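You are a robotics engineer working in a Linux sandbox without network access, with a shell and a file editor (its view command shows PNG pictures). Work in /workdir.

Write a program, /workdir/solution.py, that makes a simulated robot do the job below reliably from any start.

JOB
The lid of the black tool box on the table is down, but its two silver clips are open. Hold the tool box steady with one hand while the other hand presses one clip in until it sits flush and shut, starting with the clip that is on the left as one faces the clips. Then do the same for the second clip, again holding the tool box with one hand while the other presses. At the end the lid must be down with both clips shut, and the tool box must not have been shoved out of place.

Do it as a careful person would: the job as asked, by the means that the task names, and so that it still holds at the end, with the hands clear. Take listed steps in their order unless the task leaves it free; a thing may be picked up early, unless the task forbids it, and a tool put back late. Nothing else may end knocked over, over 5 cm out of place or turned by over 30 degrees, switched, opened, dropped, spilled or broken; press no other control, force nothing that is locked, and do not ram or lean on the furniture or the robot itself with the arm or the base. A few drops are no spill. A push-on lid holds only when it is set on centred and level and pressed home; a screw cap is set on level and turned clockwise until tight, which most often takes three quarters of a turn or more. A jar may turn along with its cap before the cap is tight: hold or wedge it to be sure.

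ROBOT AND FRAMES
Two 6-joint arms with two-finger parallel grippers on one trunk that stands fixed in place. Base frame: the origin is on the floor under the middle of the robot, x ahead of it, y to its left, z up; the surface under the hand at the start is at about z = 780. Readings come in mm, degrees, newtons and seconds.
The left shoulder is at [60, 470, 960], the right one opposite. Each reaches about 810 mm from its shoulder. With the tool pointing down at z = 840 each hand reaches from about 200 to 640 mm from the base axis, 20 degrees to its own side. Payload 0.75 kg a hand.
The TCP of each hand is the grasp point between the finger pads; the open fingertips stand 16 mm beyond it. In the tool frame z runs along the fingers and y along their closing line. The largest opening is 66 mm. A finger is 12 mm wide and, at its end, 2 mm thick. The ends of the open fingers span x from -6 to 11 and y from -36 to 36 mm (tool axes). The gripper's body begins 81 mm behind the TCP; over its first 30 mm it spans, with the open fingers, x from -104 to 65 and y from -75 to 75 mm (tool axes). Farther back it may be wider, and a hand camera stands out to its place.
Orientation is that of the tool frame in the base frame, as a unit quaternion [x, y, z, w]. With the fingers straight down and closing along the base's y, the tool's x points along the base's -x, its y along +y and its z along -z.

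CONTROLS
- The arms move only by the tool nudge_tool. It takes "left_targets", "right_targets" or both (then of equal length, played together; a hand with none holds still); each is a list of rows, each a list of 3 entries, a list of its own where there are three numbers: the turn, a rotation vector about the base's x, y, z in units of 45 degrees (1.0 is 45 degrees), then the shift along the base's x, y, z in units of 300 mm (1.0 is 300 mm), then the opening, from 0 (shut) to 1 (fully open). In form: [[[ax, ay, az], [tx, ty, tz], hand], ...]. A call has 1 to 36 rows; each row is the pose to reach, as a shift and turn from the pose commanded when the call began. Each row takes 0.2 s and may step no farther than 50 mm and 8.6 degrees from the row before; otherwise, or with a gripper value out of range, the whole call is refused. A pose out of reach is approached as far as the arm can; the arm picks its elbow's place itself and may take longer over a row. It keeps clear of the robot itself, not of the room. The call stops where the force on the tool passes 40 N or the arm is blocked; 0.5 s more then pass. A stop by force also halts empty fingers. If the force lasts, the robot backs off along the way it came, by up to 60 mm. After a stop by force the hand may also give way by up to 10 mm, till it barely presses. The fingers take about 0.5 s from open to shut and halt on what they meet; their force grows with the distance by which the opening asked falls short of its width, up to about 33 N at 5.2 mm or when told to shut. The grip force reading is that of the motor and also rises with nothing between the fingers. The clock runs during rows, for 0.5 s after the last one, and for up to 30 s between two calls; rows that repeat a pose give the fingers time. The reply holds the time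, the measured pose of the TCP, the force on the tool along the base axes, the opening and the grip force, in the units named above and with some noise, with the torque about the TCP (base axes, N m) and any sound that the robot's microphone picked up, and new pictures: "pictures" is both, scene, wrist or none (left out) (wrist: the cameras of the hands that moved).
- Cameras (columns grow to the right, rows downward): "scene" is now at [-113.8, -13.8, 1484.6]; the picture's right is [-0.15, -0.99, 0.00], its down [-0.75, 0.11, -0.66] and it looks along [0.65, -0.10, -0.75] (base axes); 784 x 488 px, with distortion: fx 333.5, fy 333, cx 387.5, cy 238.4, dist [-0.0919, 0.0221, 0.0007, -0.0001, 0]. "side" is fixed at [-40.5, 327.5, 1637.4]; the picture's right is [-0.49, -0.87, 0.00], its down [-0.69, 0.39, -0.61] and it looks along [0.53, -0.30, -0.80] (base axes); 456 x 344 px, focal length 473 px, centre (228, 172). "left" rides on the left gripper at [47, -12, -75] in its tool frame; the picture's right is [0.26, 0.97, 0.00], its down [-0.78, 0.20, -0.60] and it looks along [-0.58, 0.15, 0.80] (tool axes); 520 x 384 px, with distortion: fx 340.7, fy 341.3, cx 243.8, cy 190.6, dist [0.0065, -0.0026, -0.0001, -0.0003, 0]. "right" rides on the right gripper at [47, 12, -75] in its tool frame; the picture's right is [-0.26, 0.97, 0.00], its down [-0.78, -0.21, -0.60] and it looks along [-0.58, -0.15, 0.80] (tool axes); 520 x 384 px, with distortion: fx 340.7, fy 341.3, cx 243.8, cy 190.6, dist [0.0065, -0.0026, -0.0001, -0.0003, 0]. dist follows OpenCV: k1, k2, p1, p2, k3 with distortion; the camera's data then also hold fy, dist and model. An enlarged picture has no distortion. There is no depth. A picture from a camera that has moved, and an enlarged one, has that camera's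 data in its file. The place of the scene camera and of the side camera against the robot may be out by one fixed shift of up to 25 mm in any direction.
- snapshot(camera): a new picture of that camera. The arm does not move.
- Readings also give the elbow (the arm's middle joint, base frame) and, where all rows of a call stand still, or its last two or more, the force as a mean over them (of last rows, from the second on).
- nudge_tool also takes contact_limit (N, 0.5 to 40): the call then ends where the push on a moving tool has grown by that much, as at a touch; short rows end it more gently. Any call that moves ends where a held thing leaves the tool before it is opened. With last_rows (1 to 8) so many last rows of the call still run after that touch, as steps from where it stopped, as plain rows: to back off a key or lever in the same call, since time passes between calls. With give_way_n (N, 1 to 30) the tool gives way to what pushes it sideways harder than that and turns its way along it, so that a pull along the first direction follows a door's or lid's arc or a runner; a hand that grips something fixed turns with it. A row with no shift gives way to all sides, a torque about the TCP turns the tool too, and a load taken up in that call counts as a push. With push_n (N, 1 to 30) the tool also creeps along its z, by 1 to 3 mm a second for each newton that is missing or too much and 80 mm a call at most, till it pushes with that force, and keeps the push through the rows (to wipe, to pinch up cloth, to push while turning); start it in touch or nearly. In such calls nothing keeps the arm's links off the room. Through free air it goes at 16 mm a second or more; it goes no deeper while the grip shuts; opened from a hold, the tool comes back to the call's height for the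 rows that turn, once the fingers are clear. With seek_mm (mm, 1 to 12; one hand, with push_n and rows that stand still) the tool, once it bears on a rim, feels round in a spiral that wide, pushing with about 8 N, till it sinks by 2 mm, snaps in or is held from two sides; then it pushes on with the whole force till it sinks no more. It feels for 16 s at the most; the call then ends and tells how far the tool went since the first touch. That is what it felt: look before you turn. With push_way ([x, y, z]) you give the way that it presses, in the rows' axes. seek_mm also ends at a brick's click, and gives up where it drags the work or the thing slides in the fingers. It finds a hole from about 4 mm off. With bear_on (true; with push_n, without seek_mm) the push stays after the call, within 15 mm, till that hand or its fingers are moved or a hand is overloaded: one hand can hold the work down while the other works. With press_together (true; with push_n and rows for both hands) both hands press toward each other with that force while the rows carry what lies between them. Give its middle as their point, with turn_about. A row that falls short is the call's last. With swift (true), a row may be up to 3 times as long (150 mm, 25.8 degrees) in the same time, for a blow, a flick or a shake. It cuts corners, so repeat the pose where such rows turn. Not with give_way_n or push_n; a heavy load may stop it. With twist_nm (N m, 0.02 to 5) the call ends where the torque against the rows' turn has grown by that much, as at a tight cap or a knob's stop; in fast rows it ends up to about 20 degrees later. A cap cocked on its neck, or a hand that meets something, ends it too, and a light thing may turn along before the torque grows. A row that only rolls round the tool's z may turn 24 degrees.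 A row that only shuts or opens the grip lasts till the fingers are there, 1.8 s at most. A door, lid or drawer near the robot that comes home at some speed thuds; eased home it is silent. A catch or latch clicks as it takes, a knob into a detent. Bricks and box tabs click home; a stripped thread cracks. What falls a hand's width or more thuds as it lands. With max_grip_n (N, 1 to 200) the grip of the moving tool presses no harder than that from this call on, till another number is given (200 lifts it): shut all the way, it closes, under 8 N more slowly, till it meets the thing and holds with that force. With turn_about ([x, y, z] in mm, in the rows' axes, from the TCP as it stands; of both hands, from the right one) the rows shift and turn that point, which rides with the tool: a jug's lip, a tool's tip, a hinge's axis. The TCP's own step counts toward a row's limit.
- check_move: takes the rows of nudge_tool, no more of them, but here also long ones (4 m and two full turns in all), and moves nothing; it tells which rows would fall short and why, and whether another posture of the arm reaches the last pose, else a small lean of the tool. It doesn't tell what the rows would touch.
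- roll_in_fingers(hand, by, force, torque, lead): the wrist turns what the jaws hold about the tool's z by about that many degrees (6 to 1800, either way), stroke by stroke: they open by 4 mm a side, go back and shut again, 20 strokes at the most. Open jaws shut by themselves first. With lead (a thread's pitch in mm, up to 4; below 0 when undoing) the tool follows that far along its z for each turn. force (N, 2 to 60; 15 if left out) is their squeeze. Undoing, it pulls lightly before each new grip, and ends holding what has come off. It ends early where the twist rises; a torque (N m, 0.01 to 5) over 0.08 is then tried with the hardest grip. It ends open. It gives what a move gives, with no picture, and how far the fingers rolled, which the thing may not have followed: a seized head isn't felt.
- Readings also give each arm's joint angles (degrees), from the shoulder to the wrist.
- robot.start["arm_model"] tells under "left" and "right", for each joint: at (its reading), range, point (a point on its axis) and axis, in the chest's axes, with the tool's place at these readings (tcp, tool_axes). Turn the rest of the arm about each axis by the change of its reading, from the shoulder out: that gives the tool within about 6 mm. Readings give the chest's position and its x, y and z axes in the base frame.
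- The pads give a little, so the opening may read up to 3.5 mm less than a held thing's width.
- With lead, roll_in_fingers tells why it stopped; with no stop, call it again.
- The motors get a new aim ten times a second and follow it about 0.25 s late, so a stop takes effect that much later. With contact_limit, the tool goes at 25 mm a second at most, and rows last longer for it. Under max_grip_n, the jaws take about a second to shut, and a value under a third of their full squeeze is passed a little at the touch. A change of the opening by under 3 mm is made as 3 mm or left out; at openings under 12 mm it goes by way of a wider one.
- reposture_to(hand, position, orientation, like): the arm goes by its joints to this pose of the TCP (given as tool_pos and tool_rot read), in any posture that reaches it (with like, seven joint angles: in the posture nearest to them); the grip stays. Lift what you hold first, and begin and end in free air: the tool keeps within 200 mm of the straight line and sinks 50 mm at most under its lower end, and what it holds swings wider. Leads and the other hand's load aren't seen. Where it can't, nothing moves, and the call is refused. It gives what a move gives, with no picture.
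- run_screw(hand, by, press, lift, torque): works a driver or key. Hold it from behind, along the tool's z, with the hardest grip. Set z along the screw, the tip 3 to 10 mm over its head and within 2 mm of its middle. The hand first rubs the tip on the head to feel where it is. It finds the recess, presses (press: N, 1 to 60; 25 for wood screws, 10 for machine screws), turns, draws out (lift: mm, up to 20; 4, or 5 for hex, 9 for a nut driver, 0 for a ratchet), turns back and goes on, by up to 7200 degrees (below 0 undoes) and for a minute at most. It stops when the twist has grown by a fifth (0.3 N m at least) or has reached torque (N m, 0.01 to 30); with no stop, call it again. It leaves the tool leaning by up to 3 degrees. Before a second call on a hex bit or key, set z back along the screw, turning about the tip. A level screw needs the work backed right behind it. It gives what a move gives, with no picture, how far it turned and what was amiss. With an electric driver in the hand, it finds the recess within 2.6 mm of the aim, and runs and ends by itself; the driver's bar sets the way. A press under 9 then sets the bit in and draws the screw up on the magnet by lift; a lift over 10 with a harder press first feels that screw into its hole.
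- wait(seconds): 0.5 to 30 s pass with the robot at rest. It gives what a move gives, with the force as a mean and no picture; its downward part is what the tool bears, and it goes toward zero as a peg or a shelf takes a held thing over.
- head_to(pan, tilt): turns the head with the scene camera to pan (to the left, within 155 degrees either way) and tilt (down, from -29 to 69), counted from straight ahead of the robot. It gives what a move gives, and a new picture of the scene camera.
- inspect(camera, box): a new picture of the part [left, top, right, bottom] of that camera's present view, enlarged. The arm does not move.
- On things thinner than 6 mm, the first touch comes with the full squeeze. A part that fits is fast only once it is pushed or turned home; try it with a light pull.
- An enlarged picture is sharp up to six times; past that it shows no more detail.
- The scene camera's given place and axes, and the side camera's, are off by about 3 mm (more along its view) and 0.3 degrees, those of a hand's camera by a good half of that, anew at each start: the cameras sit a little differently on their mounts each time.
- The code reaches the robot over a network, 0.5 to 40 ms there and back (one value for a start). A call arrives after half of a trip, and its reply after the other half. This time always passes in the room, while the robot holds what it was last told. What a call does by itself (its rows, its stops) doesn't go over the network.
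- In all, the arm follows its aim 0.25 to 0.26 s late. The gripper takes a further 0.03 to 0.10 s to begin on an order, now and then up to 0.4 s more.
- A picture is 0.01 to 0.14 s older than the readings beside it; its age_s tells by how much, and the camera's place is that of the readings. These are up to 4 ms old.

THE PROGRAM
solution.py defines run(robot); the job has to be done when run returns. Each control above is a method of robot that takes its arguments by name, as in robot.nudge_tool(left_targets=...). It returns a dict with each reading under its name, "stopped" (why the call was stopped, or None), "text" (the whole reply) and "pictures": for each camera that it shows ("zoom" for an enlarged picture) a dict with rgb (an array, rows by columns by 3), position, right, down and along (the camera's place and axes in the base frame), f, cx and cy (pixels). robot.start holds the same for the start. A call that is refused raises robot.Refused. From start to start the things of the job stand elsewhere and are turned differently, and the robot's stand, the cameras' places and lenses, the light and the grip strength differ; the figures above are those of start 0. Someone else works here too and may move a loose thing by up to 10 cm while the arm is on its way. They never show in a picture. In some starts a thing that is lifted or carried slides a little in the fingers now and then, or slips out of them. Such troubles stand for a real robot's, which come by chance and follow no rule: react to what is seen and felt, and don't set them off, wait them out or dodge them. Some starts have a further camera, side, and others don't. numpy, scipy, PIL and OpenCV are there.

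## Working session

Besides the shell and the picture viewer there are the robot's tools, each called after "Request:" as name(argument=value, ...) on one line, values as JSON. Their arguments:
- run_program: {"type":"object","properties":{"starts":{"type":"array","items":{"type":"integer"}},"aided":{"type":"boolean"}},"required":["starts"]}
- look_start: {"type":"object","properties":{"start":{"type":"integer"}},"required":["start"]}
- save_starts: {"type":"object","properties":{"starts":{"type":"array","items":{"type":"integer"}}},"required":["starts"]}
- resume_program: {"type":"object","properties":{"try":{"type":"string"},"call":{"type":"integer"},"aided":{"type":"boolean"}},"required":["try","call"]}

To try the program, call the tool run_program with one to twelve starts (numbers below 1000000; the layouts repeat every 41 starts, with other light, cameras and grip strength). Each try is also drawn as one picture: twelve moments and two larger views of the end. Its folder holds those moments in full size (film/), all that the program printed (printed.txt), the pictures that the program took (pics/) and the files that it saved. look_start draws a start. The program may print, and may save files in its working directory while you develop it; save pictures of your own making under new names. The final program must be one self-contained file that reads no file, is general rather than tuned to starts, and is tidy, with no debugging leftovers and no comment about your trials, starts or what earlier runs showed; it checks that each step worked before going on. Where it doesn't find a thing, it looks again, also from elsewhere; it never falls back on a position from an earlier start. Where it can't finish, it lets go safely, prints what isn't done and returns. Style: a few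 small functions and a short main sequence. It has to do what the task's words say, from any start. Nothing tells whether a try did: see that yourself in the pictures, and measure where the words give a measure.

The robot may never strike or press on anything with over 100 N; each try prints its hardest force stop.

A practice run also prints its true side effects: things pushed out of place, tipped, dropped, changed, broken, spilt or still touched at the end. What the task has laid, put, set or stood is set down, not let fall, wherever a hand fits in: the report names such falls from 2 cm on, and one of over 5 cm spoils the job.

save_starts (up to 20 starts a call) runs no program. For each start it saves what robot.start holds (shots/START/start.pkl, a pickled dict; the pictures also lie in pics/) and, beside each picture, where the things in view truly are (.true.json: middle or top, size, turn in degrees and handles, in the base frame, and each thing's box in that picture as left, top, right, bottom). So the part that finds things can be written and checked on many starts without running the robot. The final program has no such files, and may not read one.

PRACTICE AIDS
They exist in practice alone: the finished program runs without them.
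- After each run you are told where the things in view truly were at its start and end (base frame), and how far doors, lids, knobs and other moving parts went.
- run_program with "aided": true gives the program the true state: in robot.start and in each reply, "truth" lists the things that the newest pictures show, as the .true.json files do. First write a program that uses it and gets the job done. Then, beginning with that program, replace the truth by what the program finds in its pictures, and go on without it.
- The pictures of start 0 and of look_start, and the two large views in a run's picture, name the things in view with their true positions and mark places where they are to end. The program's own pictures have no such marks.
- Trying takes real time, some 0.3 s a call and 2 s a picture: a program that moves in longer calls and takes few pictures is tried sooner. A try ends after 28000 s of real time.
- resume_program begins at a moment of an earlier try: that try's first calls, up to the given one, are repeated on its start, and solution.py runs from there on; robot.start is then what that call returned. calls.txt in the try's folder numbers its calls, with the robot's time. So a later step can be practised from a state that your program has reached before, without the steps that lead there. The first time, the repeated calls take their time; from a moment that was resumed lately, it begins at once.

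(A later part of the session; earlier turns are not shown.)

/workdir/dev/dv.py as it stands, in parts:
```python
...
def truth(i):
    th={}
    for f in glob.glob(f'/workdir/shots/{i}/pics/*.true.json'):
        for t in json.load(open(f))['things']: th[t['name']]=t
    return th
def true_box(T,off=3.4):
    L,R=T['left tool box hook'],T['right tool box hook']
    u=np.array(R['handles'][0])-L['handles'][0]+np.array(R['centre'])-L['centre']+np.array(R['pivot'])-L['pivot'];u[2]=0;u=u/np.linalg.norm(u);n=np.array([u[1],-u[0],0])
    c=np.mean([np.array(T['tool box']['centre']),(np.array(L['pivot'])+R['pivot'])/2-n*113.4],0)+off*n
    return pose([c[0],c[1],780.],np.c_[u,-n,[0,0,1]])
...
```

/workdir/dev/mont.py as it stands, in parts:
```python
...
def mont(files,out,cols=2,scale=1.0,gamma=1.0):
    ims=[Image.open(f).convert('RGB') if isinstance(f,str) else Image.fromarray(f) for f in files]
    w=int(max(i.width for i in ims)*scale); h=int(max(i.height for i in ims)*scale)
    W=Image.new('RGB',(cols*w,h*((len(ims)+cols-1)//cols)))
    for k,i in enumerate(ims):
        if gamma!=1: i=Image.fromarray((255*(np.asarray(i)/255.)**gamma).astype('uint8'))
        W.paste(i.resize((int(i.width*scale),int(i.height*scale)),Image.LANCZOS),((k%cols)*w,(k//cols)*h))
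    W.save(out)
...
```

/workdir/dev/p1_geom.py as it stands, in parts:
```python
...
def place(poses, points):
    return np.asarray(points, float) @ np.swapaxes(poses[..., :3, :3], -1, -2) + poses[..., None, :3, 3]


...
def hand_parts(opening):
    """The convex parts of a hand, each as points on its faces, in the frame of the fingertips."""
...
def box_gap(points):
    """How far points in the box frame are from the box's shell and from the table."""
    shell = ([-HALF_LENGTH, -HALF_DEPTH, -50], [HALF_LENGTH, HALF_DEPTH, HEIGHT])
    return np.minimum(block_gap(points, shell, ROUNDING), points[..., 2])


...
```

```bash
cd /workdir; cat solution.py | tail -50; cat dev/e4.py; echo; cat dev/e5.py; echo ----; cat dev/e6.py; echo ---; cat dev/feas.py; cat dev/mont.py; cat dev/calib.py | head -70; ls runs/007_start19 runs/009_start19 runs/011_start14; cat runs/009_start19/printed.txt | head -60
```

```text
    return np.array([c[0],c[1],780.]),np.c_[u,-n,[0,0,1]]
def tips(b,h):
    p,R=b.pose(h); return p+16*R[:,2]
def settle(b,h,tip,R,g=0,n=3,**kw):
    p=tip-16*R[:,2]
    b.go({h:(p+b.__dict__.setdefault('bias',{}).get(h,0),R,g)},**kw)
    for k in range(n):
        e=p-b.pose(h)[0]
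        if np.linalg.norm(e)<1.5: break
        b.go({h:(b.cmd[h][0]+.8*e,R,g)})
    b.bias[h]=b.cmd[h][0]-p
def tell(r):
    return {t['name'][:5]+t['name'][-4:]:(t.get('now') if 'now' in t else (t['centre'],t['yaw'])) for t in r.get('truth',[]) if 'tool box' in t['name']}
def ikp(h,p,R): return ik(h,p,R)[0]
def jgo(b,tg,g,deg=4,**kw):
    q0={h:ikp(h,*b.cmd[h]) for h in tg}; q1={h:ikp(h,*tg[h]) for h in tg}
    for h in tg: assert np.linalg.norm(tg[h][0]-L3*tg[h][1][:,2]-SH[h])<602,('reach',h,np.linalg.norm(tg[h][0]-L3*tg[h][1][:,2]-SH[h]))
    n=int(max(np.ceil(max(np.abs(q1[h]-q0[h]).sum()/7,np.abs(q1[h]-q0[h])[:3].sum()/3.5)) for h in tg))+1
    for k0 in range(0,n,36):
        a={}
        for h in tg:
            P=[fk(h,q0[h]+(q1[h]-q0[h])*k/n)[:2] for k in range(k0+1,min(n,k0+36)+1)]
            a[h+'_targets']=[[(np.degrees(Rot.from_matrix(R@b.cmd[h][1].T).as_rotvec())/45).tolist(),((p-b.cmd[h][0])/300).tolist(),g] for p,R in P]
            b.cmd[h]=P[-1]
        r=b.rec(b.r.nudge_tool(**a,**kw))
        if r['stopped']: print('STOP',r['stopped'])
    return r
def run(robot):
    b=Bot(robot)
    T={t['name']:t for t in robot.start['truth']}; c,B=truth_pose(T); W=lambda *p:c+B@np.array(p,float)
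    sc=robot.start['pictures']['scene']
    h='left'; o='right'
    z=B@unit([-.7,0,-.75]); R=frame(z,[0,0,-1])
    b.go({o:(np.array([240,-430,1170.]),DOWN,0)})
    jgo(b,{h:(W(0,0,230)-60*z,R)},.6)
    pics=[robot.snapshot(camera=h)['pictures'][h]]
    settle(b,h,W(0,0,200)-20*z,R,.6)
    settle(b,h,W(0,0,200)+18*z,R,.6,step=10)
    pics.append(robot.snapshot(camera=h)['pictures'][h])
    r=b.go({h:(*b.cmd[h],0)},hold=3,pictures='wrist')
    pics.append(r['pictures'][h])
    pics.append(b.zoom('scene',sc,W(0,0,200),62))
    p=b.cmd[h][0]
    def say(a,r): print(a,b.pose(h)[0]-p,np.degrees(Rot.from_matrix(b.pose(h)[1]@R.T).as_rotvec())[2].round(1),tell(r).get('tool  box'),tell(r).get('tool  lid'),r[h+'_grip_width'],r[h+'_wrist_force'],r[h+'_moment'][2])
    say(0,r)
    for a,d in ((16,0),(24,-35),(32,35),(40,-35),(42,0),(8,0),(0,35),(-8,-35),(-16,35),(-16,0)):
        r=b.go({h:(p+d*B[:,1],rz(a)@R,0)},turn=3,step=8,hold=1,pictures='wrist'); say((a,d),r)
        if a==40: pics.append(r['pictures'][h]); pics.append(b.zoom('scene',sc,W(0,0,200),62))
    pickle.dump(pics,open('pics.pkl','wb'))
    b.save()
def run(robot):
    b=Bot(robot)
    T={t['name']:t for t in robot.start['truth']}; c,B=truth_pose(T); W=lambda *p:c+B@np.array(p,float)
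    sc=robot.start['pictures']['scene']
    b.go({'left':(np.array([280,150,1080.]),DOWN,0),'right':(W(130,0,260),DOWN,0)})
    b.go({'right':(W(130,0,180+16+15),DOWN,0)})
    r=b.rec(robot.nudge_tool(right_targets=[[[0,0,0],[0,0,0],0]]*12,push_n=10,bear_on=True,pictures='wrist')); print(r['text'])
    z=B@unit([0.3,np.sin(.85),-np.cos(.85)])
    pics=[]
    for x in ([0,0,-1],[0,1,0],[0,-1,0],[0,1,0]):
        R=frame(z,x)
        settle(b,'left',W(-146,-116,55)-35*z+[0,0,20],R)
        pics.append(robot.snapshot(camera='left')['pictures']['left']); print(b.last['left_joint angles'])
    pickle.dump(pics,open('pics.pkl','wb'))
    for P in [(-146,-112,55),(-146,-112,70),(-147,-112,85),(-146,-112,100),(-141,-112,115),(-134,-112,127),(-126,-112,132),(-120,-112,132),(-114,-112,132),(-108,-112,132),(-150,-150,150)]:
        settle(b,'left',W(*P),R,n=1,step=8)
        r=robot.snapshot(camera='left')
        print(P,B.T@(tips(b,'left')-c),B.T@b.last['left_wrist_force'],b.last['right_wrist_force'],tell(r),[l for l in b.last['text'].split('\n') if 'sound' in l or 'click' in l])
        if P[0] in(-147,-120): b.zoom('scene',sc,W(-146,-112,100),62)
    b.save()

def run(robot):
    b=Bot(robot)
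    T={t['name']:t for t in robot.start['truth']}; c,B=truth_pose(T); W=lambda *p:c+B@np.array(p,float)
    sc=robot.start['pictures']['scene']
    z=unit([0.15,.65,-.75]); y=unit(np.cross(z,[0,1,0])); R=frame(z,[0,-1,0])
    b.go({'left':(np.array([260,350,1120.]),DOWN,0)})
    jgo(b,{'right':(W(0,0,230)-60*z,R)},.6)
    pics=[robot.snapshot(camera='right')['pictures']['right']]
    settle(b,'right',W(0,0,200)-20*z,R,.6)
    settle(b,'right',W(0,0,200)+16*z,R,.6,step=10)
    pics.append(robot.snapshot(camera='right')['pictures']['right'])
    r=b.go({'right':(*b.cmd['right'],0)},hold=3,pictures='wrist'); print(tell(r),r['right_grip_width'],r['right_grip_force'],r['right_wrist_force'])
    pics.append(r['pictures']['right'])
    pics.append(b.zoom('scene',sc,W(0,0,200),62))
    p=b.cmd['right'][0]
    def say(a,r): print(a,b.pose('right')[0]-p,np.degrees(Rot.from_matrix(b.pose('right')[1]@R.T).as_rotvec()),tell(r).get('tool  box'),tell(r).get('tool  lid'),r['right_grip_width'],r['right_wrist_force'],r['right_moment'])
    for a in (-8,-16,-24,-32,-40,-24,-8,8,16,0):
        r=b.go({'right':(p,rz(a)@R,0)},turn=3,hold=1,pictures='wrist'); say(a,r)
        if a==-40: pics.append(r['pictures']['right']); pics.append(b.zoom('scene',sc,W(0,0,200),62))
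    for d in (10,20,30,40,0):
        r=b.go({'right':(p+[0,-d,0],R,0)},step=5,hold=1,pictures='wrist'); say(d,r)
    for d in (10,20,30,40,0):
        r=b.go({'right':(p+[-d,0,0],R,0)},step=5,hold=1,pictures='wrist'); say(d,r)
    pickle.dump(pics,open('pics.pkl','wb'))
    b.save()
----
def run(robot):
    b=Bot(robot)
    T={t['name']:t for t in robot.start['truth']}; c,B=truth_pose(T); W=lambda *p:c+B@np.array(p,float)
    P={'left':W(-160,-40,178),'right':W(160,40,178)}
    R={'left':frame([.25,-.25,-.9],[-1,0,0]),'right':frame([.2,.1,-.9],[-1,0,0])}
    jgo(b,{h:(P[h]-70*R[h][:,2],R[h]) for h in P},0)
    b.go({h:(P[h]-25*R[h][:,2],R[h],0) for h in P})
    def say(a,r): print(a,[(tips(b,h)-P[h]) for h in P],tell(r).get('tool  box'),r['left_wrist_force'],r['right_wrist_force'],r['stopped'])
    still=[[[0,0,0],[0,0,0],0]]*8
    r=b.rec(robot.nudge_tool(left_targets=still,right_targets=still,push_n=15,pictures='wrist')); say('push',r)
    for N,a in ((15,-10),(15,-10),(25,-10),(25,10),(25,10),(25,10),(10,10),(10,-10)):
        rows={h+'_targets':[[[0,0,0],((rz(a*k/10)-np.eye(3))@(tips(b,h)-c)/300).tolist(),0] for k in list(range(1,11))+[10]] for h in P}
        r=b.rec(robot.nudge_tool(**rows,push_n=N,pictures='wrist')); say((N,a),r)
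    b.save()
---
import numpy as np, json, glob
from scipy.spatial.transform import Rotation as Rot
from kin import *
from model0 import truth_pose
def truth(i):
    th={}
    for f in glob.glob(f'/workdir/shots/{i}/pics/*.true.json'):
        for t in json.load(open(f))['things']: th[t['name']]=t
    return th
def ring(z,x0,x1,y0,y1,n=5):
    a=np.linspace(x0,x1,n);b=np.linspace(y0,y1,n)
    return [(x,y,z) for x in a for y in(y0,y1)]+[(x,y,z) for y in b for x in(x0,x1)]
def hull():  # origin at the tip
    P=[]
    for d in np.arange(0,86,5):
        P+=ring(-d,-min(6+d*.35,29),min(6+d*.33,26),-min(2+d*.42,24),min(2+d*.42,24),3)
    for d in(86,98,111): P+=ring(-d,-30,25 if d<105 else 32,-75,75,9)
    for d in(82,104): P+=ring(-d,20,65,-20,20,4)
    for d in(112,130,150): P+=ring(-d,-104,11,-23,23,6)
    for d in(180,216): P+=ring(-d,-22,22,-30,30,3)
    return np.array(P)
H=hull()
def sdf(P,r=9):
    q=np.abs(P-[0,0,78])-np.array([200-r,105-r,100-r])
    return np.minimum(np.linalg.norm(np.maximum(q,0),axis=-1)+np.minimum(q.max(-1),0)-r,P[...,2]-10)
if __name__=='__main__':
    Rs=Rot.random(60000,random_state=0).as_matrix().astype('f4'); Rs=Rs[Rs[:,2,2]<0.3]
    ok={}
    for sg in(-1,1):
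      for nn in(119,126):
        tip=np.array([sg*148,-nn,76.])
        good=np.concatenate([sdf(np.einsum('nij,pj->npi',R,H)+tip).min(1)>1 for R in np.array_split(Rs,30)])
        ok[sg,nn]=tip-215.7*Rs[good][:,:,2]
    for i in range(31):
        T=truth(i); c,R=truth_pose(T); s=f"{i:2d} yaw {T['tool box']['yaw']:5.0f}"
        worst=0
        for sg in(-1,1):
            s+=' |'+'LR'[sg>0]; best=1e9
            for h in SH:
                d=[np.linalg.norm(ok[sg,nn]@R.T+c-SH[h],axis=1).min() for nn in(119,126)]
                s+=f' {h[0]} {d[0]:4.0f} {d[1]:4.0f}'; best=min(best,d[0])
            worst=max(worst,best)
        print(s,'  worst %.0f'%worst,'***' if worst>600 else '')
import sys
from PIL import Image
import numpy as np
def mont(files,out,cols=2,scale=1.0,gamma=1.0):
    ims=[Image.open(f).convert('RGB') if isinstance(f,str) else Image.fromarray(f) for f in files]
    w=int(max(i.width for i in ims)*scale); h=int(max(i.height for i in ims)*scale)
    W=Image.new('RGB',(cols*w,h*((len(ims)+cols-1)//cols)))
    for k,i in enumerate(ims):
        if gamma!=1: i=Image.fromarray((255*(np.asarray(i)/255.)**gamma).astype('uint8'))
        W.paste(i.resize((int(i.width*scale),int(i.height*scale)),Image.LANCZOS),((k%cols)*w,(k//cols)*h))
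    W.save(out)
if __name__=='__main__':
    mont(sys.argv[5:],sys.argv[1],int(sys.argv[2]),float(sys.argv[3]),float(sys.argv[4]))
from model0 import *
from scipy.ndimage import gaussian_filter
import glob
G=dict(hl=200.,hd=103.,top=178.,r=9.,seam=124.,hu=53.,hu0=66.,hz=200.,hr=6.,hy=0.,
 face=105.,h0=108.,h1=113.8,tn=127.4,t0=136.5,t1=153.5,tz0=81.,tz1=87.,b0=155.4,b1=162.4,bz0=81.5,bz1=104.8,pw=3.5,pz0=134.4,pz1=141.7,pn=117.7,lt=34.3,ltn=117.,ltz0=126.,ltz1=133.5,gu0=95.,gu1=135.,gy=107.,gz=124.,gr=4.,bot=3.)
def cuboids(g):
    C={'lift':([-g['lt'],-g['ltn'],g['ltz0']],[g['lt'],-g['face'],g['ltz1']])}
    for s in(1,-1):
        for k,(u0,u1,n0,n1,z0,z1) in dict(tab=(g['t0'],g['t1'],g['h1'],g['tn'],g['tz0'],g['tz1']),beak=(g['b0'],g['b1'],g['h0'],g['h1'],g['bz0'],g['bz1']),bar=(115,g['b0'],g['h0'],g['h1'],g['tz0'],g['tz1']),pin=(110-g['pw'],110+g['pw'],g['face'],g['pn'],g['pz0'],g['pz1'])).items():
            C[k,s]=([min(s*u0,s*u1),-n1,z0],[max(s*u0,s*u1),-n0,z1])
    return {k:np.array(v,float) for k,v in C.items()}
def allE(g,eye):
    E={}
    for k,e in edges(g,eye).items():
        for j,(p,t) in enumerate(e): E[k,j]=(p[np.linspace(0,len(p)-1,2).astype(int)],)
    for k,(lo,hi) in cuboids(g).items():
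        for a in range(3):
            b,c=(a+1)%3,(a+2)%3
            for i in(0,1):
                for j in(0,1):
                    A=lo.copy();A[b]=(lo,hi)[i][b];A[c]=(lo,hi)[j][c];Bp=A.copy();Bp[a]=hi[a]
                    fb=(eye[b]-A[b])*(2*i-1)>0; fc=(eye[c]-A[c])*(2*j-1)>0
                    if fb!=fc: E[k,a,i,j]=(np.array([A+.15*(Bp-A),A+.85*(Bp-A)]),)
    for s in(1,-1):
        for j,(p,t) in enumerate(capsule_sil([s*g['gu0'],g['gy'],g['gz']],[s*g['gu1'],g['gy'],g['gz']],g['gr'],eye)): E['hinge',s,j]=(p[[0,-1]],)
        for u in('gu0','gu1'): E['hend',s,u]=(np.array([[s*g[u],g['gy']+2,g['gz']+2.5],[s*g[u],g['gy']+3,g['gz']-1]]),)
    return {k:v[0] for k,v in E.items()}
def hidden(P,eye,lo,hi):
    d=eye-P; t0=(lo-P)/d; t1=(hi-P)/d
    return np.minimum(np.maximum(t0,t1).min(1),1)>np.maximum(np.minimum(t0,t1).max(1),0)
D={int(f.split('start')[1].split('/')[0]):pickle.load(open(f,'rb')) for f in glob.glob('../runs/005_*/data.pkl')}
for d in D.values():
    for k in('box','left','right'):
        I=np.log(d[k]['rgb'].astype('f4')+12); d[k]['g']=np.stack([gaussian_filter(I,(1,1,0),order=o) for o in((0,1,0),(1,0,0))])
def pose(d,x):
    c,R=truth_pose(d['truth']); return c+x[:3],Rot.from_euler('z',x[3],degrees=True).as_matrix()@R
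def match(d,x,g,L,views):
    c,R=pose(d,x); M=[]
    for k in views:
        pic=d[k]; eye=R.T@(pic['position']-c); C=cuboids(g); sc=pic['f']/np.linalg.norm(eye)
        for key,AB in allE(g,eye).items():
            n=max(2,int(np.linalg.norm(AB[1]-AB[0])*sc/6)); w=np.linspace(0,1,n)[:,None]; P=AB[0]+w*(AB[1]-AB[0]); ok=np.ones(n,bool)
            if len(key)>2:
                ok&=~hidden(P,eye,np.array([-200,-g['hd'],0]),np.array([200,g['hd'],g['top']-3]))
                for lo,hi in C.values(): ok&=~hidden(P,eye,lo+.2,hi-.2)
            q=proj(pic,P@R.T+c)-.5; t=unit(q[-1]-q[0]); m=np.array([-t[1],t[0]]); o=np.arange(-L*sc,L*sc+.01,.25)
            S=q[:,None]+o[None,:,None]*m
            ok&=((S>3)&(S<[780,484])).all((1,2))
            if not ok.any(): continue
            r=np.sqrt(sum((m[0]*map_coordinates(pic['g'][0][...,ch],[S[...,1],S[...,0]],order=1)+m[1]*map_coordinates(pic['g'][1][...,ch],[S[...,1],S[...,0]],order=1))**2 for ch in range(3)))
            j=r.argmax(1); ok&=(r.max(1)>.025)&(j>0)&(j<len(o)-1)
            if ok.any(): M.append((k,key,w[ok],S[np.arange(n),j][ok],m,sc))
    return M
def resid(d,x,g,M):
    c,R=pose(d,x); E=allE(g,R.T@(d['box']['position']-c)); out=[]
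    for k,key,w,q,m,sc in M:
        if key not in E: out.append(np.zeros(len(w))); continue
        AB=E[key]; out.append((proj(d[k],(AB[0]+w*(AB[1]-AB[0]))@R.T+c)-.5-q)@m/sc)
    return np.concatenate(out)
X={}
for s,d in D.items():
    best=None
    for dx in(-12,12):
      for dy in(-12,12):
        x=np.array([dx,dy,0,0.])
        for L in(20,10,5,3):
            M=match(d,x,G,L,['box']); x=least_squares(lambda x:resid(d,x,G,M),x,loss='cauchy',f_scale=L/4,max_nfev=5).x
        sc=(np.abs(resid(d,x,G,M))<1.2).sum()
        if best is None or sc>best[0]: best=(sc,x)
    X[s]=best[1]
runs/007_start19:
calls.txt
film
film.png
log.pkl
pics
pics.pkl
printed.txt
solution.py

runs/009_start19:
calls.txt
film
film.png
log.pkl
pics
pics.pkl
printed.txt
solution.py

runs/011_start14:
calls.txt
film
film.png
log.pkl
pics
pics.pkl
printed.txt
solution.py
{'tool  box': ([508.0, -82.0, 842.0], -90.0), 'left hook': 90.0, 'righthook': 90.0, 'tool  lid': -0.0} 10.5 33.3 [10.0, 3.6, 9.0]
-8 [ 1.48 -1.97  3.18] [ 0.31  0.06 -6.37] ([508.0, -82.0, 842.0], -90.0) -0.0 10.9 [13.1, 3.3, 10.4] [-0.02, 0.87, 1.09]
-16 [ 1.38 -2.57  3.58] [ -0.43  -1.32 -13.03] ([508.0, -82.0, 842.0], -90.0) -0.0 13.6 [11.8, 3.5, 9.8] [-0.16, 0.57, 1.41]
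-24 [ 1.68 -3.17  4.58] [ -0.86  -2.09 -20.32] ([508.0, -82.0, 842.0], -90.0) -0.0 16.8 [9.7, 1.6, 11.1] [-0.41, 0.47, 1.49]
-32 [ 1.38 -3.97  4.98] [ -1.47  -2.73 -27.75] ([508.0, -81.0, 842.0], -90.0) -0.0 20.4 [6.6, -1.2, 13.2] [-0.59, 0.52, 1.56]
-40 [ 1.08 -2.97  5.68] [ -1.57  -3.5  -35.09] ([508.0, -81.0, 842.0], -90.0) -0.0 24.3 [2.0, -3.9, 9.6] [-0.46, 0.08, 1.63]
-24 [ 1.38 -3.57  6.78] [  0.13  -1.83 -21.71] ([508.0, -81.0, 842.0], -90.0) -0.0 17.3 [-9.9, -7.5, 2.6] [-0.39, -0.48, 0.49]
-8 [ 1.28 -3.07  5.48] [ 0.15 -0.31 -7.04] ([508.0, -81.0, 842.0], -90.0) -0.0 11.7 [-11.5, -7.1, 1.6] [-0.1, -0.57, -0.07]
8 [ 2.78 -3.77  5.48] [1.1  1.8  5.98] ([508.0, -81.0, 842.0], -90.0) -0.0 11.7 [-11.6, -6.5, 1.5] [0.08, -0.42, -1.07]
16 [ 2.38 -3.77  5.08] [ 0.92  2.92 13.18] ([508.0, -81.0, 842.0], -90.0) -0.0 15.0 [-16.8, -7.3, 1.4] [0.04, -0.32, -1.55]
0 [ 2.68 -3.67  2.98] [0.75 1.35 0.57] ([508.0, -81.0, 842.0], -90.0) -0.0 10.5 [12.3, 2.2, 10.5] [-0.1, 0.63, 0.44]
10 [ 1.18 -5.37  3.18] [1.21 1.12 0.09] ([507.0, -82.0, 842.0], -90.0) -0.0 10.4 [22.7, 17.3, 8.4] [-0.42, 0.47, 0.24]
20 [ -2.32 -10.67   3.28] [1.44 1.26 0.43] ([503.0, -87.0, 842.0], -90.0) -0.0 10.4 [18.8, 17.6, 9.1] [-0.31, 0.31, 0.02]
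30 [ -4.32 -17.07   2.98] [1.47 1.38 0.82] ([501.0, -93.0, 842.0], -90.0) -0.0 10.4 [15.9, 19.7, 6.2] [-0.16, -0.1, -0.24]
40 [ -5.92 -25.97   3.08] [1.57 1.43 0.94] ([500.0, -102.0, 842.0], -91.0) -0.0 10.4 [11.6, 16.9, 6.9] [-0.19, -0.21, -0.35]
0 [  3.28 -12.47   3.18] [-0.05  1.07 -0.14] ([509.0, -90.0, 842.0], -91.0) -0.0 10.4 [-16.2, -17.4, 3.6] [0.02, 0.49, 0.26]
10 [  2.98 -12.37   3.28] [ 0.39  0.47 -1.27] ([509.0, -89.0, 842.0], -91.0) -0.0 10.4 [21.8, 3.6, 10.7] [-0.53, 0.63, 0.42]
20 [ -5.42 -10.67   3.08] [ 0.66  0.42 -1.35] ([501.0, -87.0, 842.0], -90.0) -0.0 10.4 [24.4, 5.8, 9.9] [-0.52, 0.55, 0.33]
30 [-16.82  -9.87   3.18] [ 0.87  0.41 -1.33] ([489.0, -86.0, 842.0], -89.0) -0.0 10.4 [24.2, 7.9, 10.6] [-0.49, 0.58, 0.39]
40 [-26.82  -8.87   2.98] [ 0.75  0.47 -1.24] ([480.0, -85.0, 842.0], -89.0) -0.0 10.4 [23.8, 8.0, 8.9] [-0.49, 0.54, 0.41]
0 [-9.82  4.23  2.98] [0.47 1.59 1.32] ([496.0, -73.0, 842.0], -89.0) -0.0 10.4 [-23.9, -11.6, 2.0] [0.28, -0.24, -0.29]
```

View /workdir/start0/pics/000_scene.png

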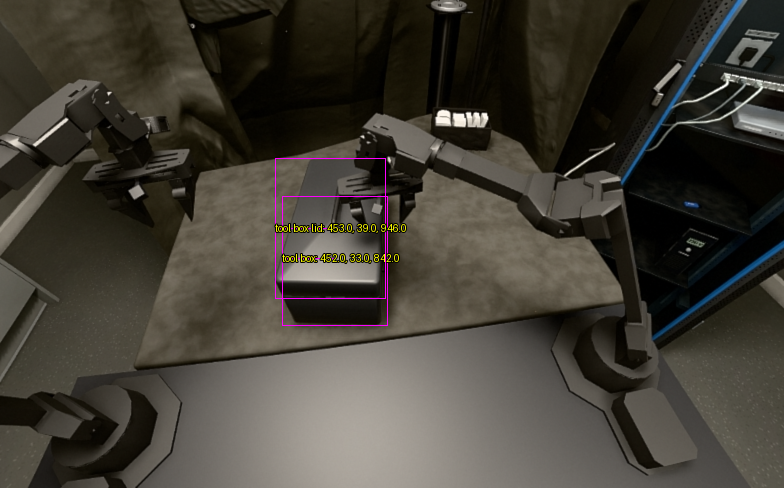

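```bash
cd /workdir/dev; cat > feas2.py <<'E'
from dv import *
Rs=Rotation.random(80000,random_state=0).as_matrix().astype('f4'); Rs=Rs[Rs[:,2,2]<0.3]
ok={}
for op in (0,33,66):
  H=np.concatenate(hand_parts(op)).astype('f4')[::2]
  H=np.concatenate(hand_parts(op)).astype('f4')
  for sg in(-1,1):
    W=[]
    for f in ((0,) if op==0 else (-1,1)):
      off=np.array([0,f*(op/2+1),0],'f4')
      tip=np.array([sg*148,-119,74.],'f4')
      good=np.concatenate([box_gap((H-off)@np.swapaxes(R,1,2)+tip).min(1)>2 for R in np.array_split(Rs,100)])
      W.append(tip+Rs[good]@(np.array([0,0,-215.7])-off))
    ok[op,sg]=np.concatenate(W)
for i in range(31):
    B=true_box(truth(i)); s=f'{i:2d} '; 
    for op in(0,33,66):
      w=[min(norm(place(B,ok[op,sg])-SHOULDER[h],axis=1).min() for h in SHOULDER) for sg in(-1,1)]
      s+=f' | {w[0]:4.0f} {w[1]:4.0f}'
    print(s, np.round(B[:2,3]), round(np.degrees(np.arctan2(B[1,0],B[0,0]))))
E
time python3 feas2.py
```

```text
 0  |  455  193 |  451  193 |  446  191 [453.  37.] 170
 1  |  276  343 |  278  342 |  278  340 [522.  34.] -55
 2  |  449  237 |  448  236 |  446  234 [437. -28.] 177
 3  |  656  472 |  667  475 |  666  474 [456. -43.] 106
 4  |  269  352 |  268  351 |  266  349 [533.  85.] -115
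 5  |  472  291 |  471  290 |  469  288 [461. -69.] -176
 6  |  212  491 |  212  490 |  210  483 [441.  -2.] 18
 7  |  202  387 |  201  387 |  199  385 [489. -79.] -14
 8  |  459  610 |  469  610 |  466  604 [411. 152.] 72
 9  |  721  487 |  722  488 |  720  488 [ 496. -119.] 114
10  |  451  625 |  450  618 |  448  608 [448. 284.] 25
11  |  368  636 |  380  639 |  378  638 [392.   9.] 69
12  |  325  326 |  325  324 |  323  323 [461. -30.] -137
13  |  451  356 |  451  355 |  449  353 [497. -86.] -158
14  |  452  691 |  464  694 |  461  690 [464.  30.] 71
15  |  396  318 |  396  317 |  394  315 [637. -70.] -90
16  |  311  351 |  310  350 |  308  348 [444.  34.] -31
17  |  370  235 |  369  234 |  367  232 [498. -91.] -130
18  |  315  350 |  314  350 |  312  348 [609.  30.] -90
19  |  314  203 |  313  202 |  311  200 [505. -82.] -90
20  |  322  411 |  322  410 |  320  408 [648.  80.] -90
21  |  418  341 |  418  340 |  416  338 [ 434. -102.] -160
22  |  270  176 |  269  175 |  267  173 [452. -62.] -101
23  |  583  262 |  577  261 |  567  259 [430. -51.] 144
24  |  243  467 |  243  467 |  241  464 [484.   1.] 1
25  |  355  482 |  354  481 |  352  479 [478. 115.] -13
26  |  428  695 |  427  688 |  425  678 [493. 230.] 26
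27  |  401  652 |  413  656 |  412  656 [417.  -6.] 71
28  |  397  353 |  396  352 |  394  350 [554.   3.] -141
29  |  216  241 |  215  240 |  213  238 [454.  15.] -76
30  |  561  230 |  554  229 |  542  226 [457.  53.] 144
real	0m23.295s
user	0m20.998s
sys	0m2.383s
```

```bash
cd /workdir; ls runs/007_start19/pics runs/008_start19/pics runs/006_start19/pics | head -90; cat runs/007_start19/printed.txt | cut -c1-260 | head -60; cat runs/008_start19/printed.txt | cut -c1-260 | head -60
```

```text
runs/006_start19/pics:
000_left.json
000_left.png
000_right.json
000_right.png
000_scene.json
000_scene.png
000_side.json
000_side.png

runs/007_start19/pics:
000_left.json
000_left.png
000_right.json
000_right.png
000_scene.json
000_scene.png
000_side.json
000_side.png
003_right.json
003_right.png
008_left.json
008_left.png
014_left.json
014_left.png
019_left.json
019_left.png
025_left.json
025_left.png
028_left.json
028_left.png
031_left.json
031_left.png
035_left.json
035_left.png
036_zoom.json
036_zoom.png
039_left.json
039_left.png
042_left.json
042_left.png
046_left.json
046_left.png
049_left.json
049_left.png
052_left.json
052_left.png
053_zoom.json
053_zoom.png
056_left.json
056_left.png
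060_left.json
060_left.png
063_left.json
063_left.png

runs/008_start19/pics:
000_left.json
000_left.png
000_right.json
000_right.png
000_scene.json
000_scene.png
000_side.json
000_side.png
002_right.json
002_right.png
012_right.json
012_right.png
013_right.json
013_right.png
015_zoom.json
015_zoom.png
016_right.json
016_right.png
017_right.json
017_right.png
018_right.json
018_right.png
019_right.json
019_right.png
021_right.json
021_right.png
022_zoom.json
022_zoom.png
023_right.json
023_right.png
024_right.json
024_right.png
026_right.json
time_s: 5.6
left_tool_pos: [283.2, 146.5, 1078.9]
left_tool_rot: [0.002, 1.0, 0.003, -0.003]
left_wrist_force: [8.9, -11.7, 4.4]
left_mean force: [9.6, -12.75, 4.5]
left_moment: [-0.26, -0.19, -0.05]
left_grip_width: 0.0
left_grip_force: 22.9
left_joint angles: [55.4, 7.1, 0.0, 77.5, 0.0, 95.9, 55.1]
left_elbow: [115.1, 391.0, 1250.0]
right_tool_pos: [502.8, -212.2, 974.5]
right_tool_rot: [0.001, 1.0, 0.003, 0.002]
right_wrist_force: [11.2, 8.3, 16.2]
right_mean force: [15.15, 9.38, 12.95]
right_still pressing with: 10
right_moment: [-0.37, 0.39, 0.0]
right_grip_width: 0.0
right_grip_force: 25.7
right_joint angles: [30.1, 32.6, 0.0, 58.7, 0.2, 88.5, 30.1]
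right_elbow: [243.0, -364.0, 1180.9]
right joints allow a turn about the tool's z of: [140.0, -200.0]
chest position: [-0.3, -0.0, 960.0]
chest axes: [[1.0, 0.0, 0.0003], [0.0, 1.0, 0.0], [-0.0003, 0.0, 1.0]]
head pan, tilt: [-9.9, 55.6]
[66.0, 18.5, 0.0, 117.0, -86.7, 32.3, 117.4]
[65.2, 18.6, 0.0, 115.1, -79.2, 31.4, 32.5]
[66.8, 19.3, 0.0, 115.7, -84.2, 35.0, -140.3]
[66.5, 19.4, 0.0, 117.0, -88.0, 34.2, -172.3]
(-146, -112, 55) [-145.71 -115.18   53.84] [-14.  -13.3   5.4] [7.1, 5.2, 15.5] {'tool  box': ([509.0, -82.0, 842.0], -90.0), 'left hook': 90.0, 'righthook': 90.0, 'tool  lid': -0.0, 'letteer m': ([861.0, -138.0, 810.0], -98.0)} []
(-146, -112, 70) [-148.75 -115.48   52.87] [  0.7  -5.3 -14.9] [6.2, 3.4, 15.3] {'tool  box': ([509.0, -82.0, 842.0], -90.0), 'left hook': 88.1, 'righthook': 90.0, 'tool  lid': -0.0, 'letteer m': ([861.0, -138.0, 810.0], -98.0)} []
(-147, -112, 85) [-147.03 -113.92   69.69] [  9.   -1.  -13.2] [5.2, 4.3, 16.5] {'tool  box': ([510.0, -82.0, 842.0], -90.0), 'left hook': 64.4, 'righthook': 90.0, 'tool  lid': -0.0, 'letteer m': ([861.0, -138.0, 810.0], -98.0)} []
(-146, -112, 100) [-146.63 -111.63   88.35] [ 13.5   6.2 -10. ] [3.5, 3.4, 15.3] {'tool  box': ([510.0, -82.0, 842.0], -90.0), 'left hook': 37.4, 'righthook': 90.0, 'tool  lid': -0.0, 'letteer m': ([861.0, -138.0, 810.0], -98.0)} []
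(-141, -112, 115) [-146.03 -110.61   99.92] [12.6  7.6 -9.5] [5.7, 3.9, 16.1] {'tool  box': ([510.0, -82.0, 842.0], -90.0), 'left hook': 25.1, 'righthook': 90.0, 'tool  lid': -0.0, 'letteer m': ([861.0, -138.0, 810.0], -98.0)} []
(-134, -112, 127) [-145.98 -111.23  104.19] [ 1.2  2.5 -9.8] [2.9, 3.0, 15.4] {'tool  box': ([510.0, -82.0, 842.0], -90.0), 'left hook': 21.4, 'righthook': 90.0, 'tool  lid': -0.0, 'letteer m': ([861.0, -138.0, 810.0], -98.0)} []
(-126, -112, 132) [-140.05 -111.38  109.93] [-7.4 -2.6 -7.7] [2.4, 2.4, 14.5] {'tool  box': ([510.0, -82.0, 842.0], -90.0), 'left hook': 6.7, 'righthook': 90.0, 'tool  lid': -0.0, 'letteer m': ([861.0, -138.0, 810.0], -98.0)} []
(-120, -112, 132) [-137.01 -111.6   112.4 ] [-21.8 -10.4  -2.6] [4.2, 2.5, 16.9] {'tool  box': ([510.0, -82.0, 842.0], -90.0), 'left hook': -0.0, 'righthook': 90.0, 'tool  lid': -0.0, 'letteer m': ([861.0, -138.0, 810.0], -98.0)} []
(-114, -112, 132) [-133.42 -110.44  112.28] [-30.2 -13.7  -2. ] [3.7, 0.1, 15.0] {'tool  box': ([512.0, -85.0, 842.0], -90.0), 'left hook': -0.0, 'righthook': 90.0, 'tool  lid': -0.0, 'letteer m': ([861.0, -138.0, 810.0], -98.0)} []
(-108, -112, 132) [-128.11 -109.48  112.07] [-31.  -12.9   1.6] [12.3, 2.6, 17.9] {'tool  box': ([513.0, -89.0, 842.0], -89.0), 'left hook': -0.0, 'righthook': 90.0, 'tool  lid': -0.0, 'letteer m': ([861.0, -138.0, 810.0], -98.0)} []
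(-150, -150, 150) [-155.63 -150.33  140.72] [ -2.5  -0.3 -11.2] [9.8, 1.2, 17.0] {'tool  box': ([514.0, -89.0, 842.0], -89.0), 'left hook': 0.0, 'righthook': 90.0, 'tool  lid': -0.0, 'letteer m': ([861.0, -138.0, 810.0], -98.0)} []
{'tool  box': ([510.0, -81.0, 842.0], -90.0), 'left hook': 90.0, 'righthook': 90.0, 'tool  lid': -0.0} 0.0 26.3 [-2.2, -1.4, 3.4]
8 [ -1.22   2.04 -24.08] {'tool  box': ([510.0, -81.0, 842.0], -90.0), 'left hook': 90.0, 'righthook': 90.0, 'tool  lid': -0.0} 0.0 [16.8, 13.4, 4.2] [-0.22, 0.34, -0.04]
16 [ -0.57   1.71 -16.26] {'tool  box': ([510.0, -81.0, 842.0], -90.0), 'left hook': 90.0, 'righthook': 90.0, 'tool  lid': -0.0} 0.0 [10.4, 9.6, 5.1] [-0.37, 0.25, -0.06]
24 [-0.81  2.11 -8.27] {'tool  box': ([510.0, -81.0, 842.0], -90.0), 'left hook': 90.0, 'righthook': 90.0, 'tool  lid': -0.0} 0.0 [12.3, 10.8, 2.6] [-0.3, 0.28, -0.09]
32 [-0.65  2.11 -0.32] {'tool  box': ([510.0, -81.0, 842.0], -90.0), 'left hook': 90.0, 'righthook': 90.0, 'tool  lid': -0.0} 0.0 [11.6, 9.5, 3.5] [-0.32, 0.29, -0.04]
40 [0.08 1.54 7.86] {'tool  box': ([510.0, -81.0, 842.0], -90.0), 'left hook': 90.0, 'righthook': 90.0, 'tool  lid': -0.0} 0.0 [3.0, 2.9, 3.6] [-0.33, 0.22, -0.09]
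24 [-0.89  2.35 -7.7 ] {'tool  box': ([510.0, -81.0, 842.0], -90.0), 'left hook': 90.0, 'righthook': 90.0, 'tool  lid': -0.0} 0.0 [-6.3, -6.1, -7.7] [0.25, -0.42, 0.06]
8 [ -1.14   2.12 -23.67] {'tool  box': ([510.0, -81.0, 842.0], -90.0), 'left hook': 90.0, 'righthook': 90.0, 'tool  lid': -0.0} 0.0 [20.2, 18.0, 6.6] [-0.37, 0.25, 0.04]
-8 [ -0.74   1.41 -39.79] {'tool  box': ([510.0, -81.0, 842.0], -90.0), 'left hook': 90.0, 'righthook': 90.0, 'tool  lid': -0.0} 0.0 [-6.9, -6.4, -5.7] [0.21, -0.36, 0.03]
-16 [ -1.42   1.42 -47.9 ] {'tool  box': ([510.0, -81.0, 842.0], -90.0), 'left hook': 90.0, 'righthook': 90.0, 'tool  lid': -0.0} 0.0 [-5.9, -5.7, -7.5] [0.22, -0.44, -0.01]
0 [ -0.25   1.07 -32.51] {'tool  box': ([510.0, -81.0, 842.0], -90.0), 'left hook': 90.0, 'righthook': 90.0, 'tool  lid': -0.0} 0.0 [-15.9, -15.1, -5.3] [0.2, -0.37, -0.07]
10 [-247.63 -119.28   16.22] {'tool  box': ([510.0, -81.0, 842.0], -90.0), 'left hook': 90.0, 'righthook': 90.0, 'tool  lid': -0.0} 0.0 [23.1, 23.1, 7.9] [-0.3, 0.31, 0.01]
20 [-247.83 -130.28   16.02] {'tool  box': ([510.0, -81.0, 842.0], -90.0), 'left hook': 90.0, 'righthook': 90.0, 'tool  lid': -0.0} 0.0 [17.1, 14.3, 2.9] [-0.01, 0.17, 0.0]
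30 [-248.43 -139.88   16.02] {'tool  box': ([510.0, -81.0, 842.0], -90.0), 'left hook': 90.0, 'righthook': 90.0, 'tool  lid': -0.0} 0.0 [22.6, 20.0, 6.5] [-0.11, 0.23, -0.01]
40 [-247.93 -149.58   16.12] {'tool  box': ([510.0, -81.0, 842.0], -90.0), 'left hook': 90.0, 'righthook': 90.0, 'tool  lid': -0.0} 0.0 [23.8, 19.6, 6.6] [-0.29, 0.3, -0.03]
0 [-245.03 -114.98   31.42] {'tool  box': ([510.0, -81.0, 842.0], -90.0), 'left hook': 90.0, 'righthook': 90.0, 'tool  lid': -0.0} 0.0 [-17.6, -16.3, -5.8] [0.35, -0.32, 0.03]
10 [-253.23 -115.28   15.82] {'tool  box': ([510.0, -81.0, 842.0], -90.0), 'left hook': 90.0, 'righthook': 90.0, 'tool  lid': -0.0} 0.0 [25.5, 20.9, 8.3] [-0.28, 0.33, 0.1]
20 [-263.43 -115.58   15.82] {'tool  box': ([510.0, -81.0, 842.0], -90.0), 'left hook': 90.0, 'righthook': 90.0, 'tool  lid': -0.0} 0.0 [24.1, 20.3, 8.0] [-0.33, 0.32, 0.02]
30 [-274.83 -113.88   15.72] {'tool  box': ([510.0, -81.0, 842.0], -90.0), 'left hook': 90.0, 'righthook': 90.0, 'tool  lid': -0.0} 0.0 [22.7, 20.8, 6.7] [-0.35, 0.29, 0.02]
40 [-283.73 -115.28   15.92] {'tool  box': ([510.0, -81.0, 842.0], -90.0), 'left hook': 90.0, 'righthook': 90.0, 'tool  lid': -0.0} 0.0 [22.4, 19.6, 5.5] [-0.37, 0.27, 0.05]
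0 [-247.63 -112.48   31.12] {'tool  box': ([510.0, -81.0, 842.0], -90.0), 'left hook': 90.0, 'righthook': 90.0, 'tool  lid': -0.0} 0.0 [-18.0, -15.4, -5.8] [0.21, -0.41, -0.1]
```

```bash
cd /workdir; R=runs/007_start19/pics; python3 dev/mont.py pics/m.png 3 0.9 0.6 $R/028_left.png $R/039_left.png $R/052_left.png $R/063_left.png start0/pics/000_right.png $R/053_zoom.png
```

```text
(no output)
```

View /workdir/pics/m.png

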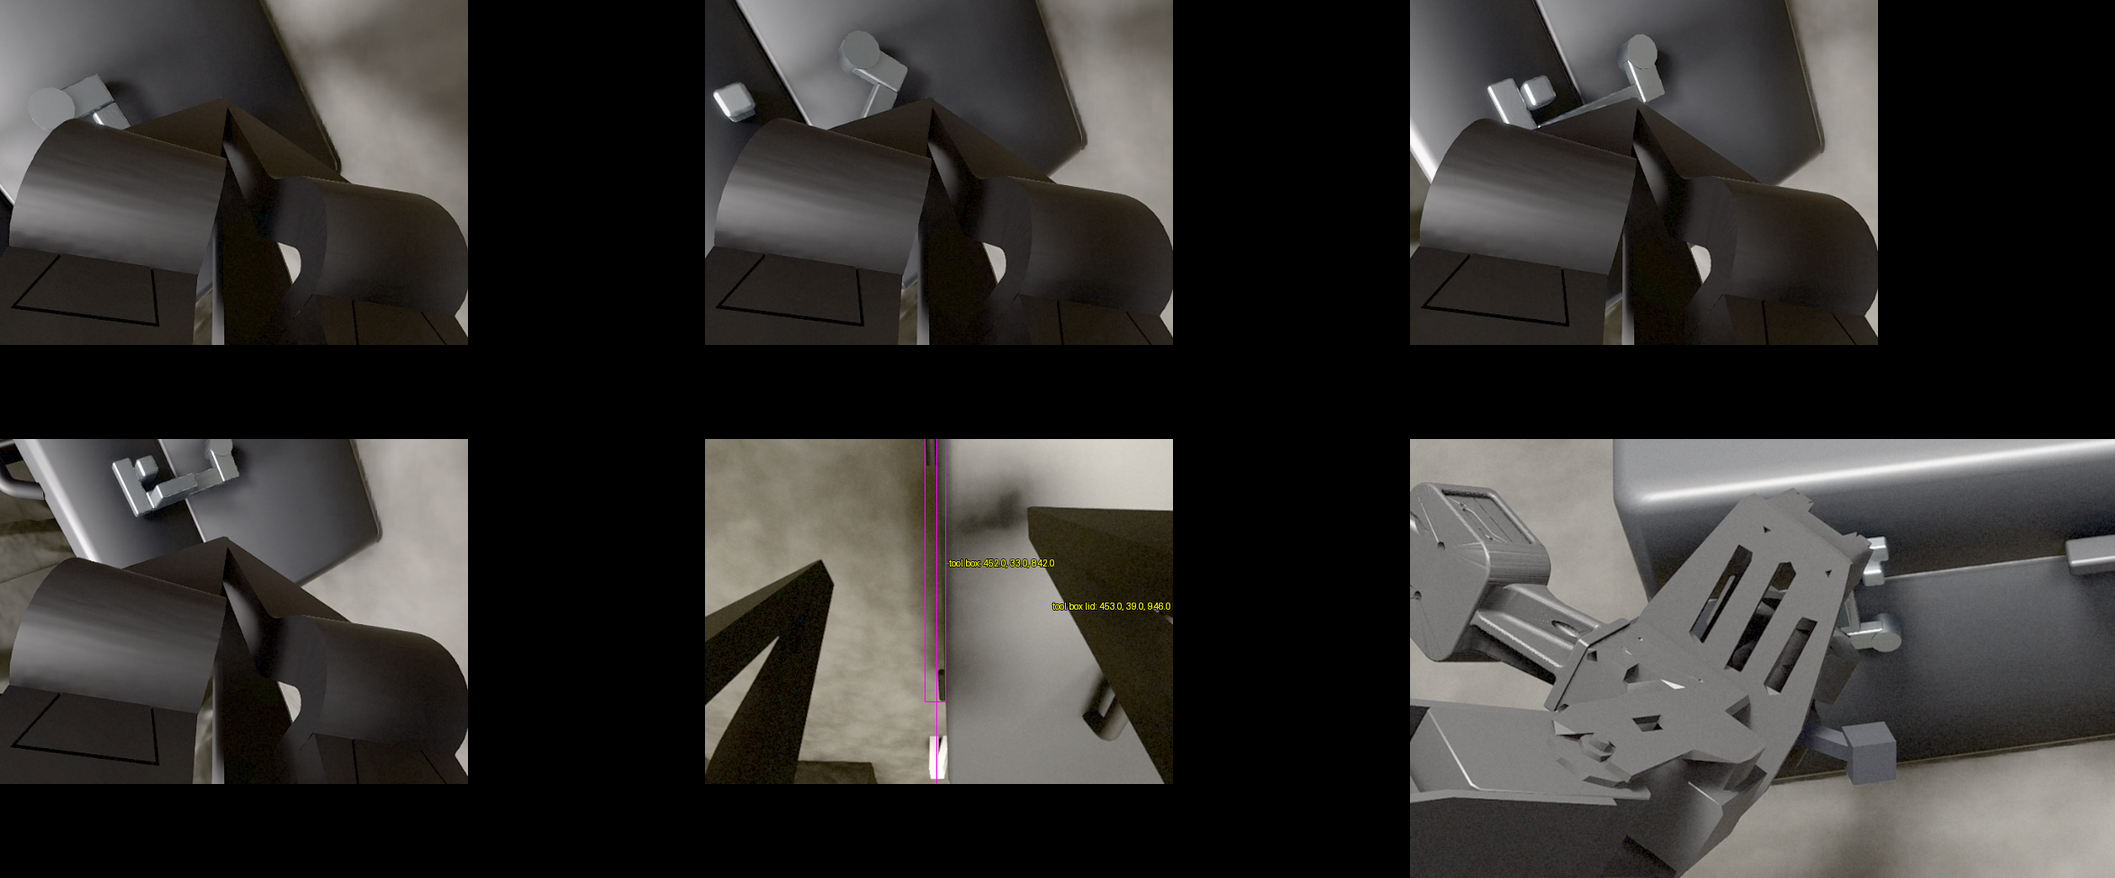

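```bash
cd /workdir/dev; cat > t2.py <<'E'
from dv import *
for i in range(31):
    T=truth(i); B=true_box(T); s=pickle.load(open(f'../shots/{i}/start.pkl','rb'))
    o=[f"{k[:14]}:{np.round(t['centre']).astype(int).tolist()}h{t.get('size',[0,0,0])[-1]:.0f}" for k,t in T.items() if 'tool box' not in k and 'centre' in t and t['centre'][0]<900 and abs(t['centre'][1])<620]
    print(i,np.round(B[:2,3]),round(np.degrees(np.arctan2(B[1,0],B[0,0]))),' '.join(o))
print([ (np.round(s[h+'_joint angles']).tolist()) for h in SHOULDER])
Q=np.array([[pickle.load(open(f'../shots/{i}/start.pkl','rb'))[h+'_joint angles'] for h in SHOULDER] for i in range(31)]); print(Q.min(0),Q.max(0))
Q=np.array([[pickle.load(open(f'../shots/{i}/start.pkl','rb'))[h+'_tool_pos'] for h in SHOULDER] for i in range(31)]); print(Q.min(0),Q.max(0))
Q=np.array([pickle.load(open(f'../shots/{i}/start.pkl','rb'))['chest position'] for i in range(31)]); print(Q.min(0),Q.max(0))
E
python3 t2.py; python3 - <<'E'
import pickle,sys
sys.path.insert(0,'/workdir/dev')
from mont import mont
mont([pickle.load(open(f'/workdir/runs/005_start{i}/data.pkl','rb'))['scene']['rgb'] for i in (9,3,10,19)],'/workdir/pics/m.png',2,1,.6)
E
```

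```text
0 [453.  37.] 170 
1 [522.  34.] -55 
2 [437. -28.] 177 
3 [456. -43.] 106 
4 [533.  85.] -115 
5 [461. -69.] -176 
6 [441.  -2.] 18 
7 [489. -79.] -14 
8 [411. 152.] 72 
9 [ 496. -119.] 114 
10 [448. 284.] 25 
11 [392.   9.] 69 
12 [461. -30.] -137 
13 [497. -86.] -158 
14 [464.  30.] 71 
15 [637. -70.] -90 
16 [444.  34.] -31 
17 [498. -91.] -130 
18 [609.  30.] -90 
19 [505. -82.] -90 
20 [648.  80.] -90 
21 [ 434. -102.] -160 
22 [452. -62.] -101 
23 [430. -51.] 144 
24 [484.   1.] 1 
25 [478. 115.] -13 
26 [493. 230.] 26 
27 [417.  -6.] 71 
28 [554.   3.] -141 
29 [454.  15.] -76 
30 [457.  53.] 144 
[[49.0, -0.0, 0.0, 78.0, 0.0, 104.0, 49.0], [56.0, 37.0, 0.0, 43.0, 0.0, 101.0, 56.0]]
[[ 15.6 -12.1   0.   29.5  -0.1  85.1  15.4]
 [-33.1 -12.2   0.   31.8  -0.1  85.9 -33.1]] [[ 60.3  44.2   0.  100.3   0.1 107.1  60.3]
 [ 61.9  43.    0.   92.4   0.2 106.   61.9]]
[[ 271.5   20.2 1017. ]
 [ 268.8 -669.4 1016.7]] [[ 428.9  367.1 1128.9]
 [ 376.6  -22.6 1127.7]]
[ -0.2  -0.2 959.8] [  0.2   0.3 960.3]
```

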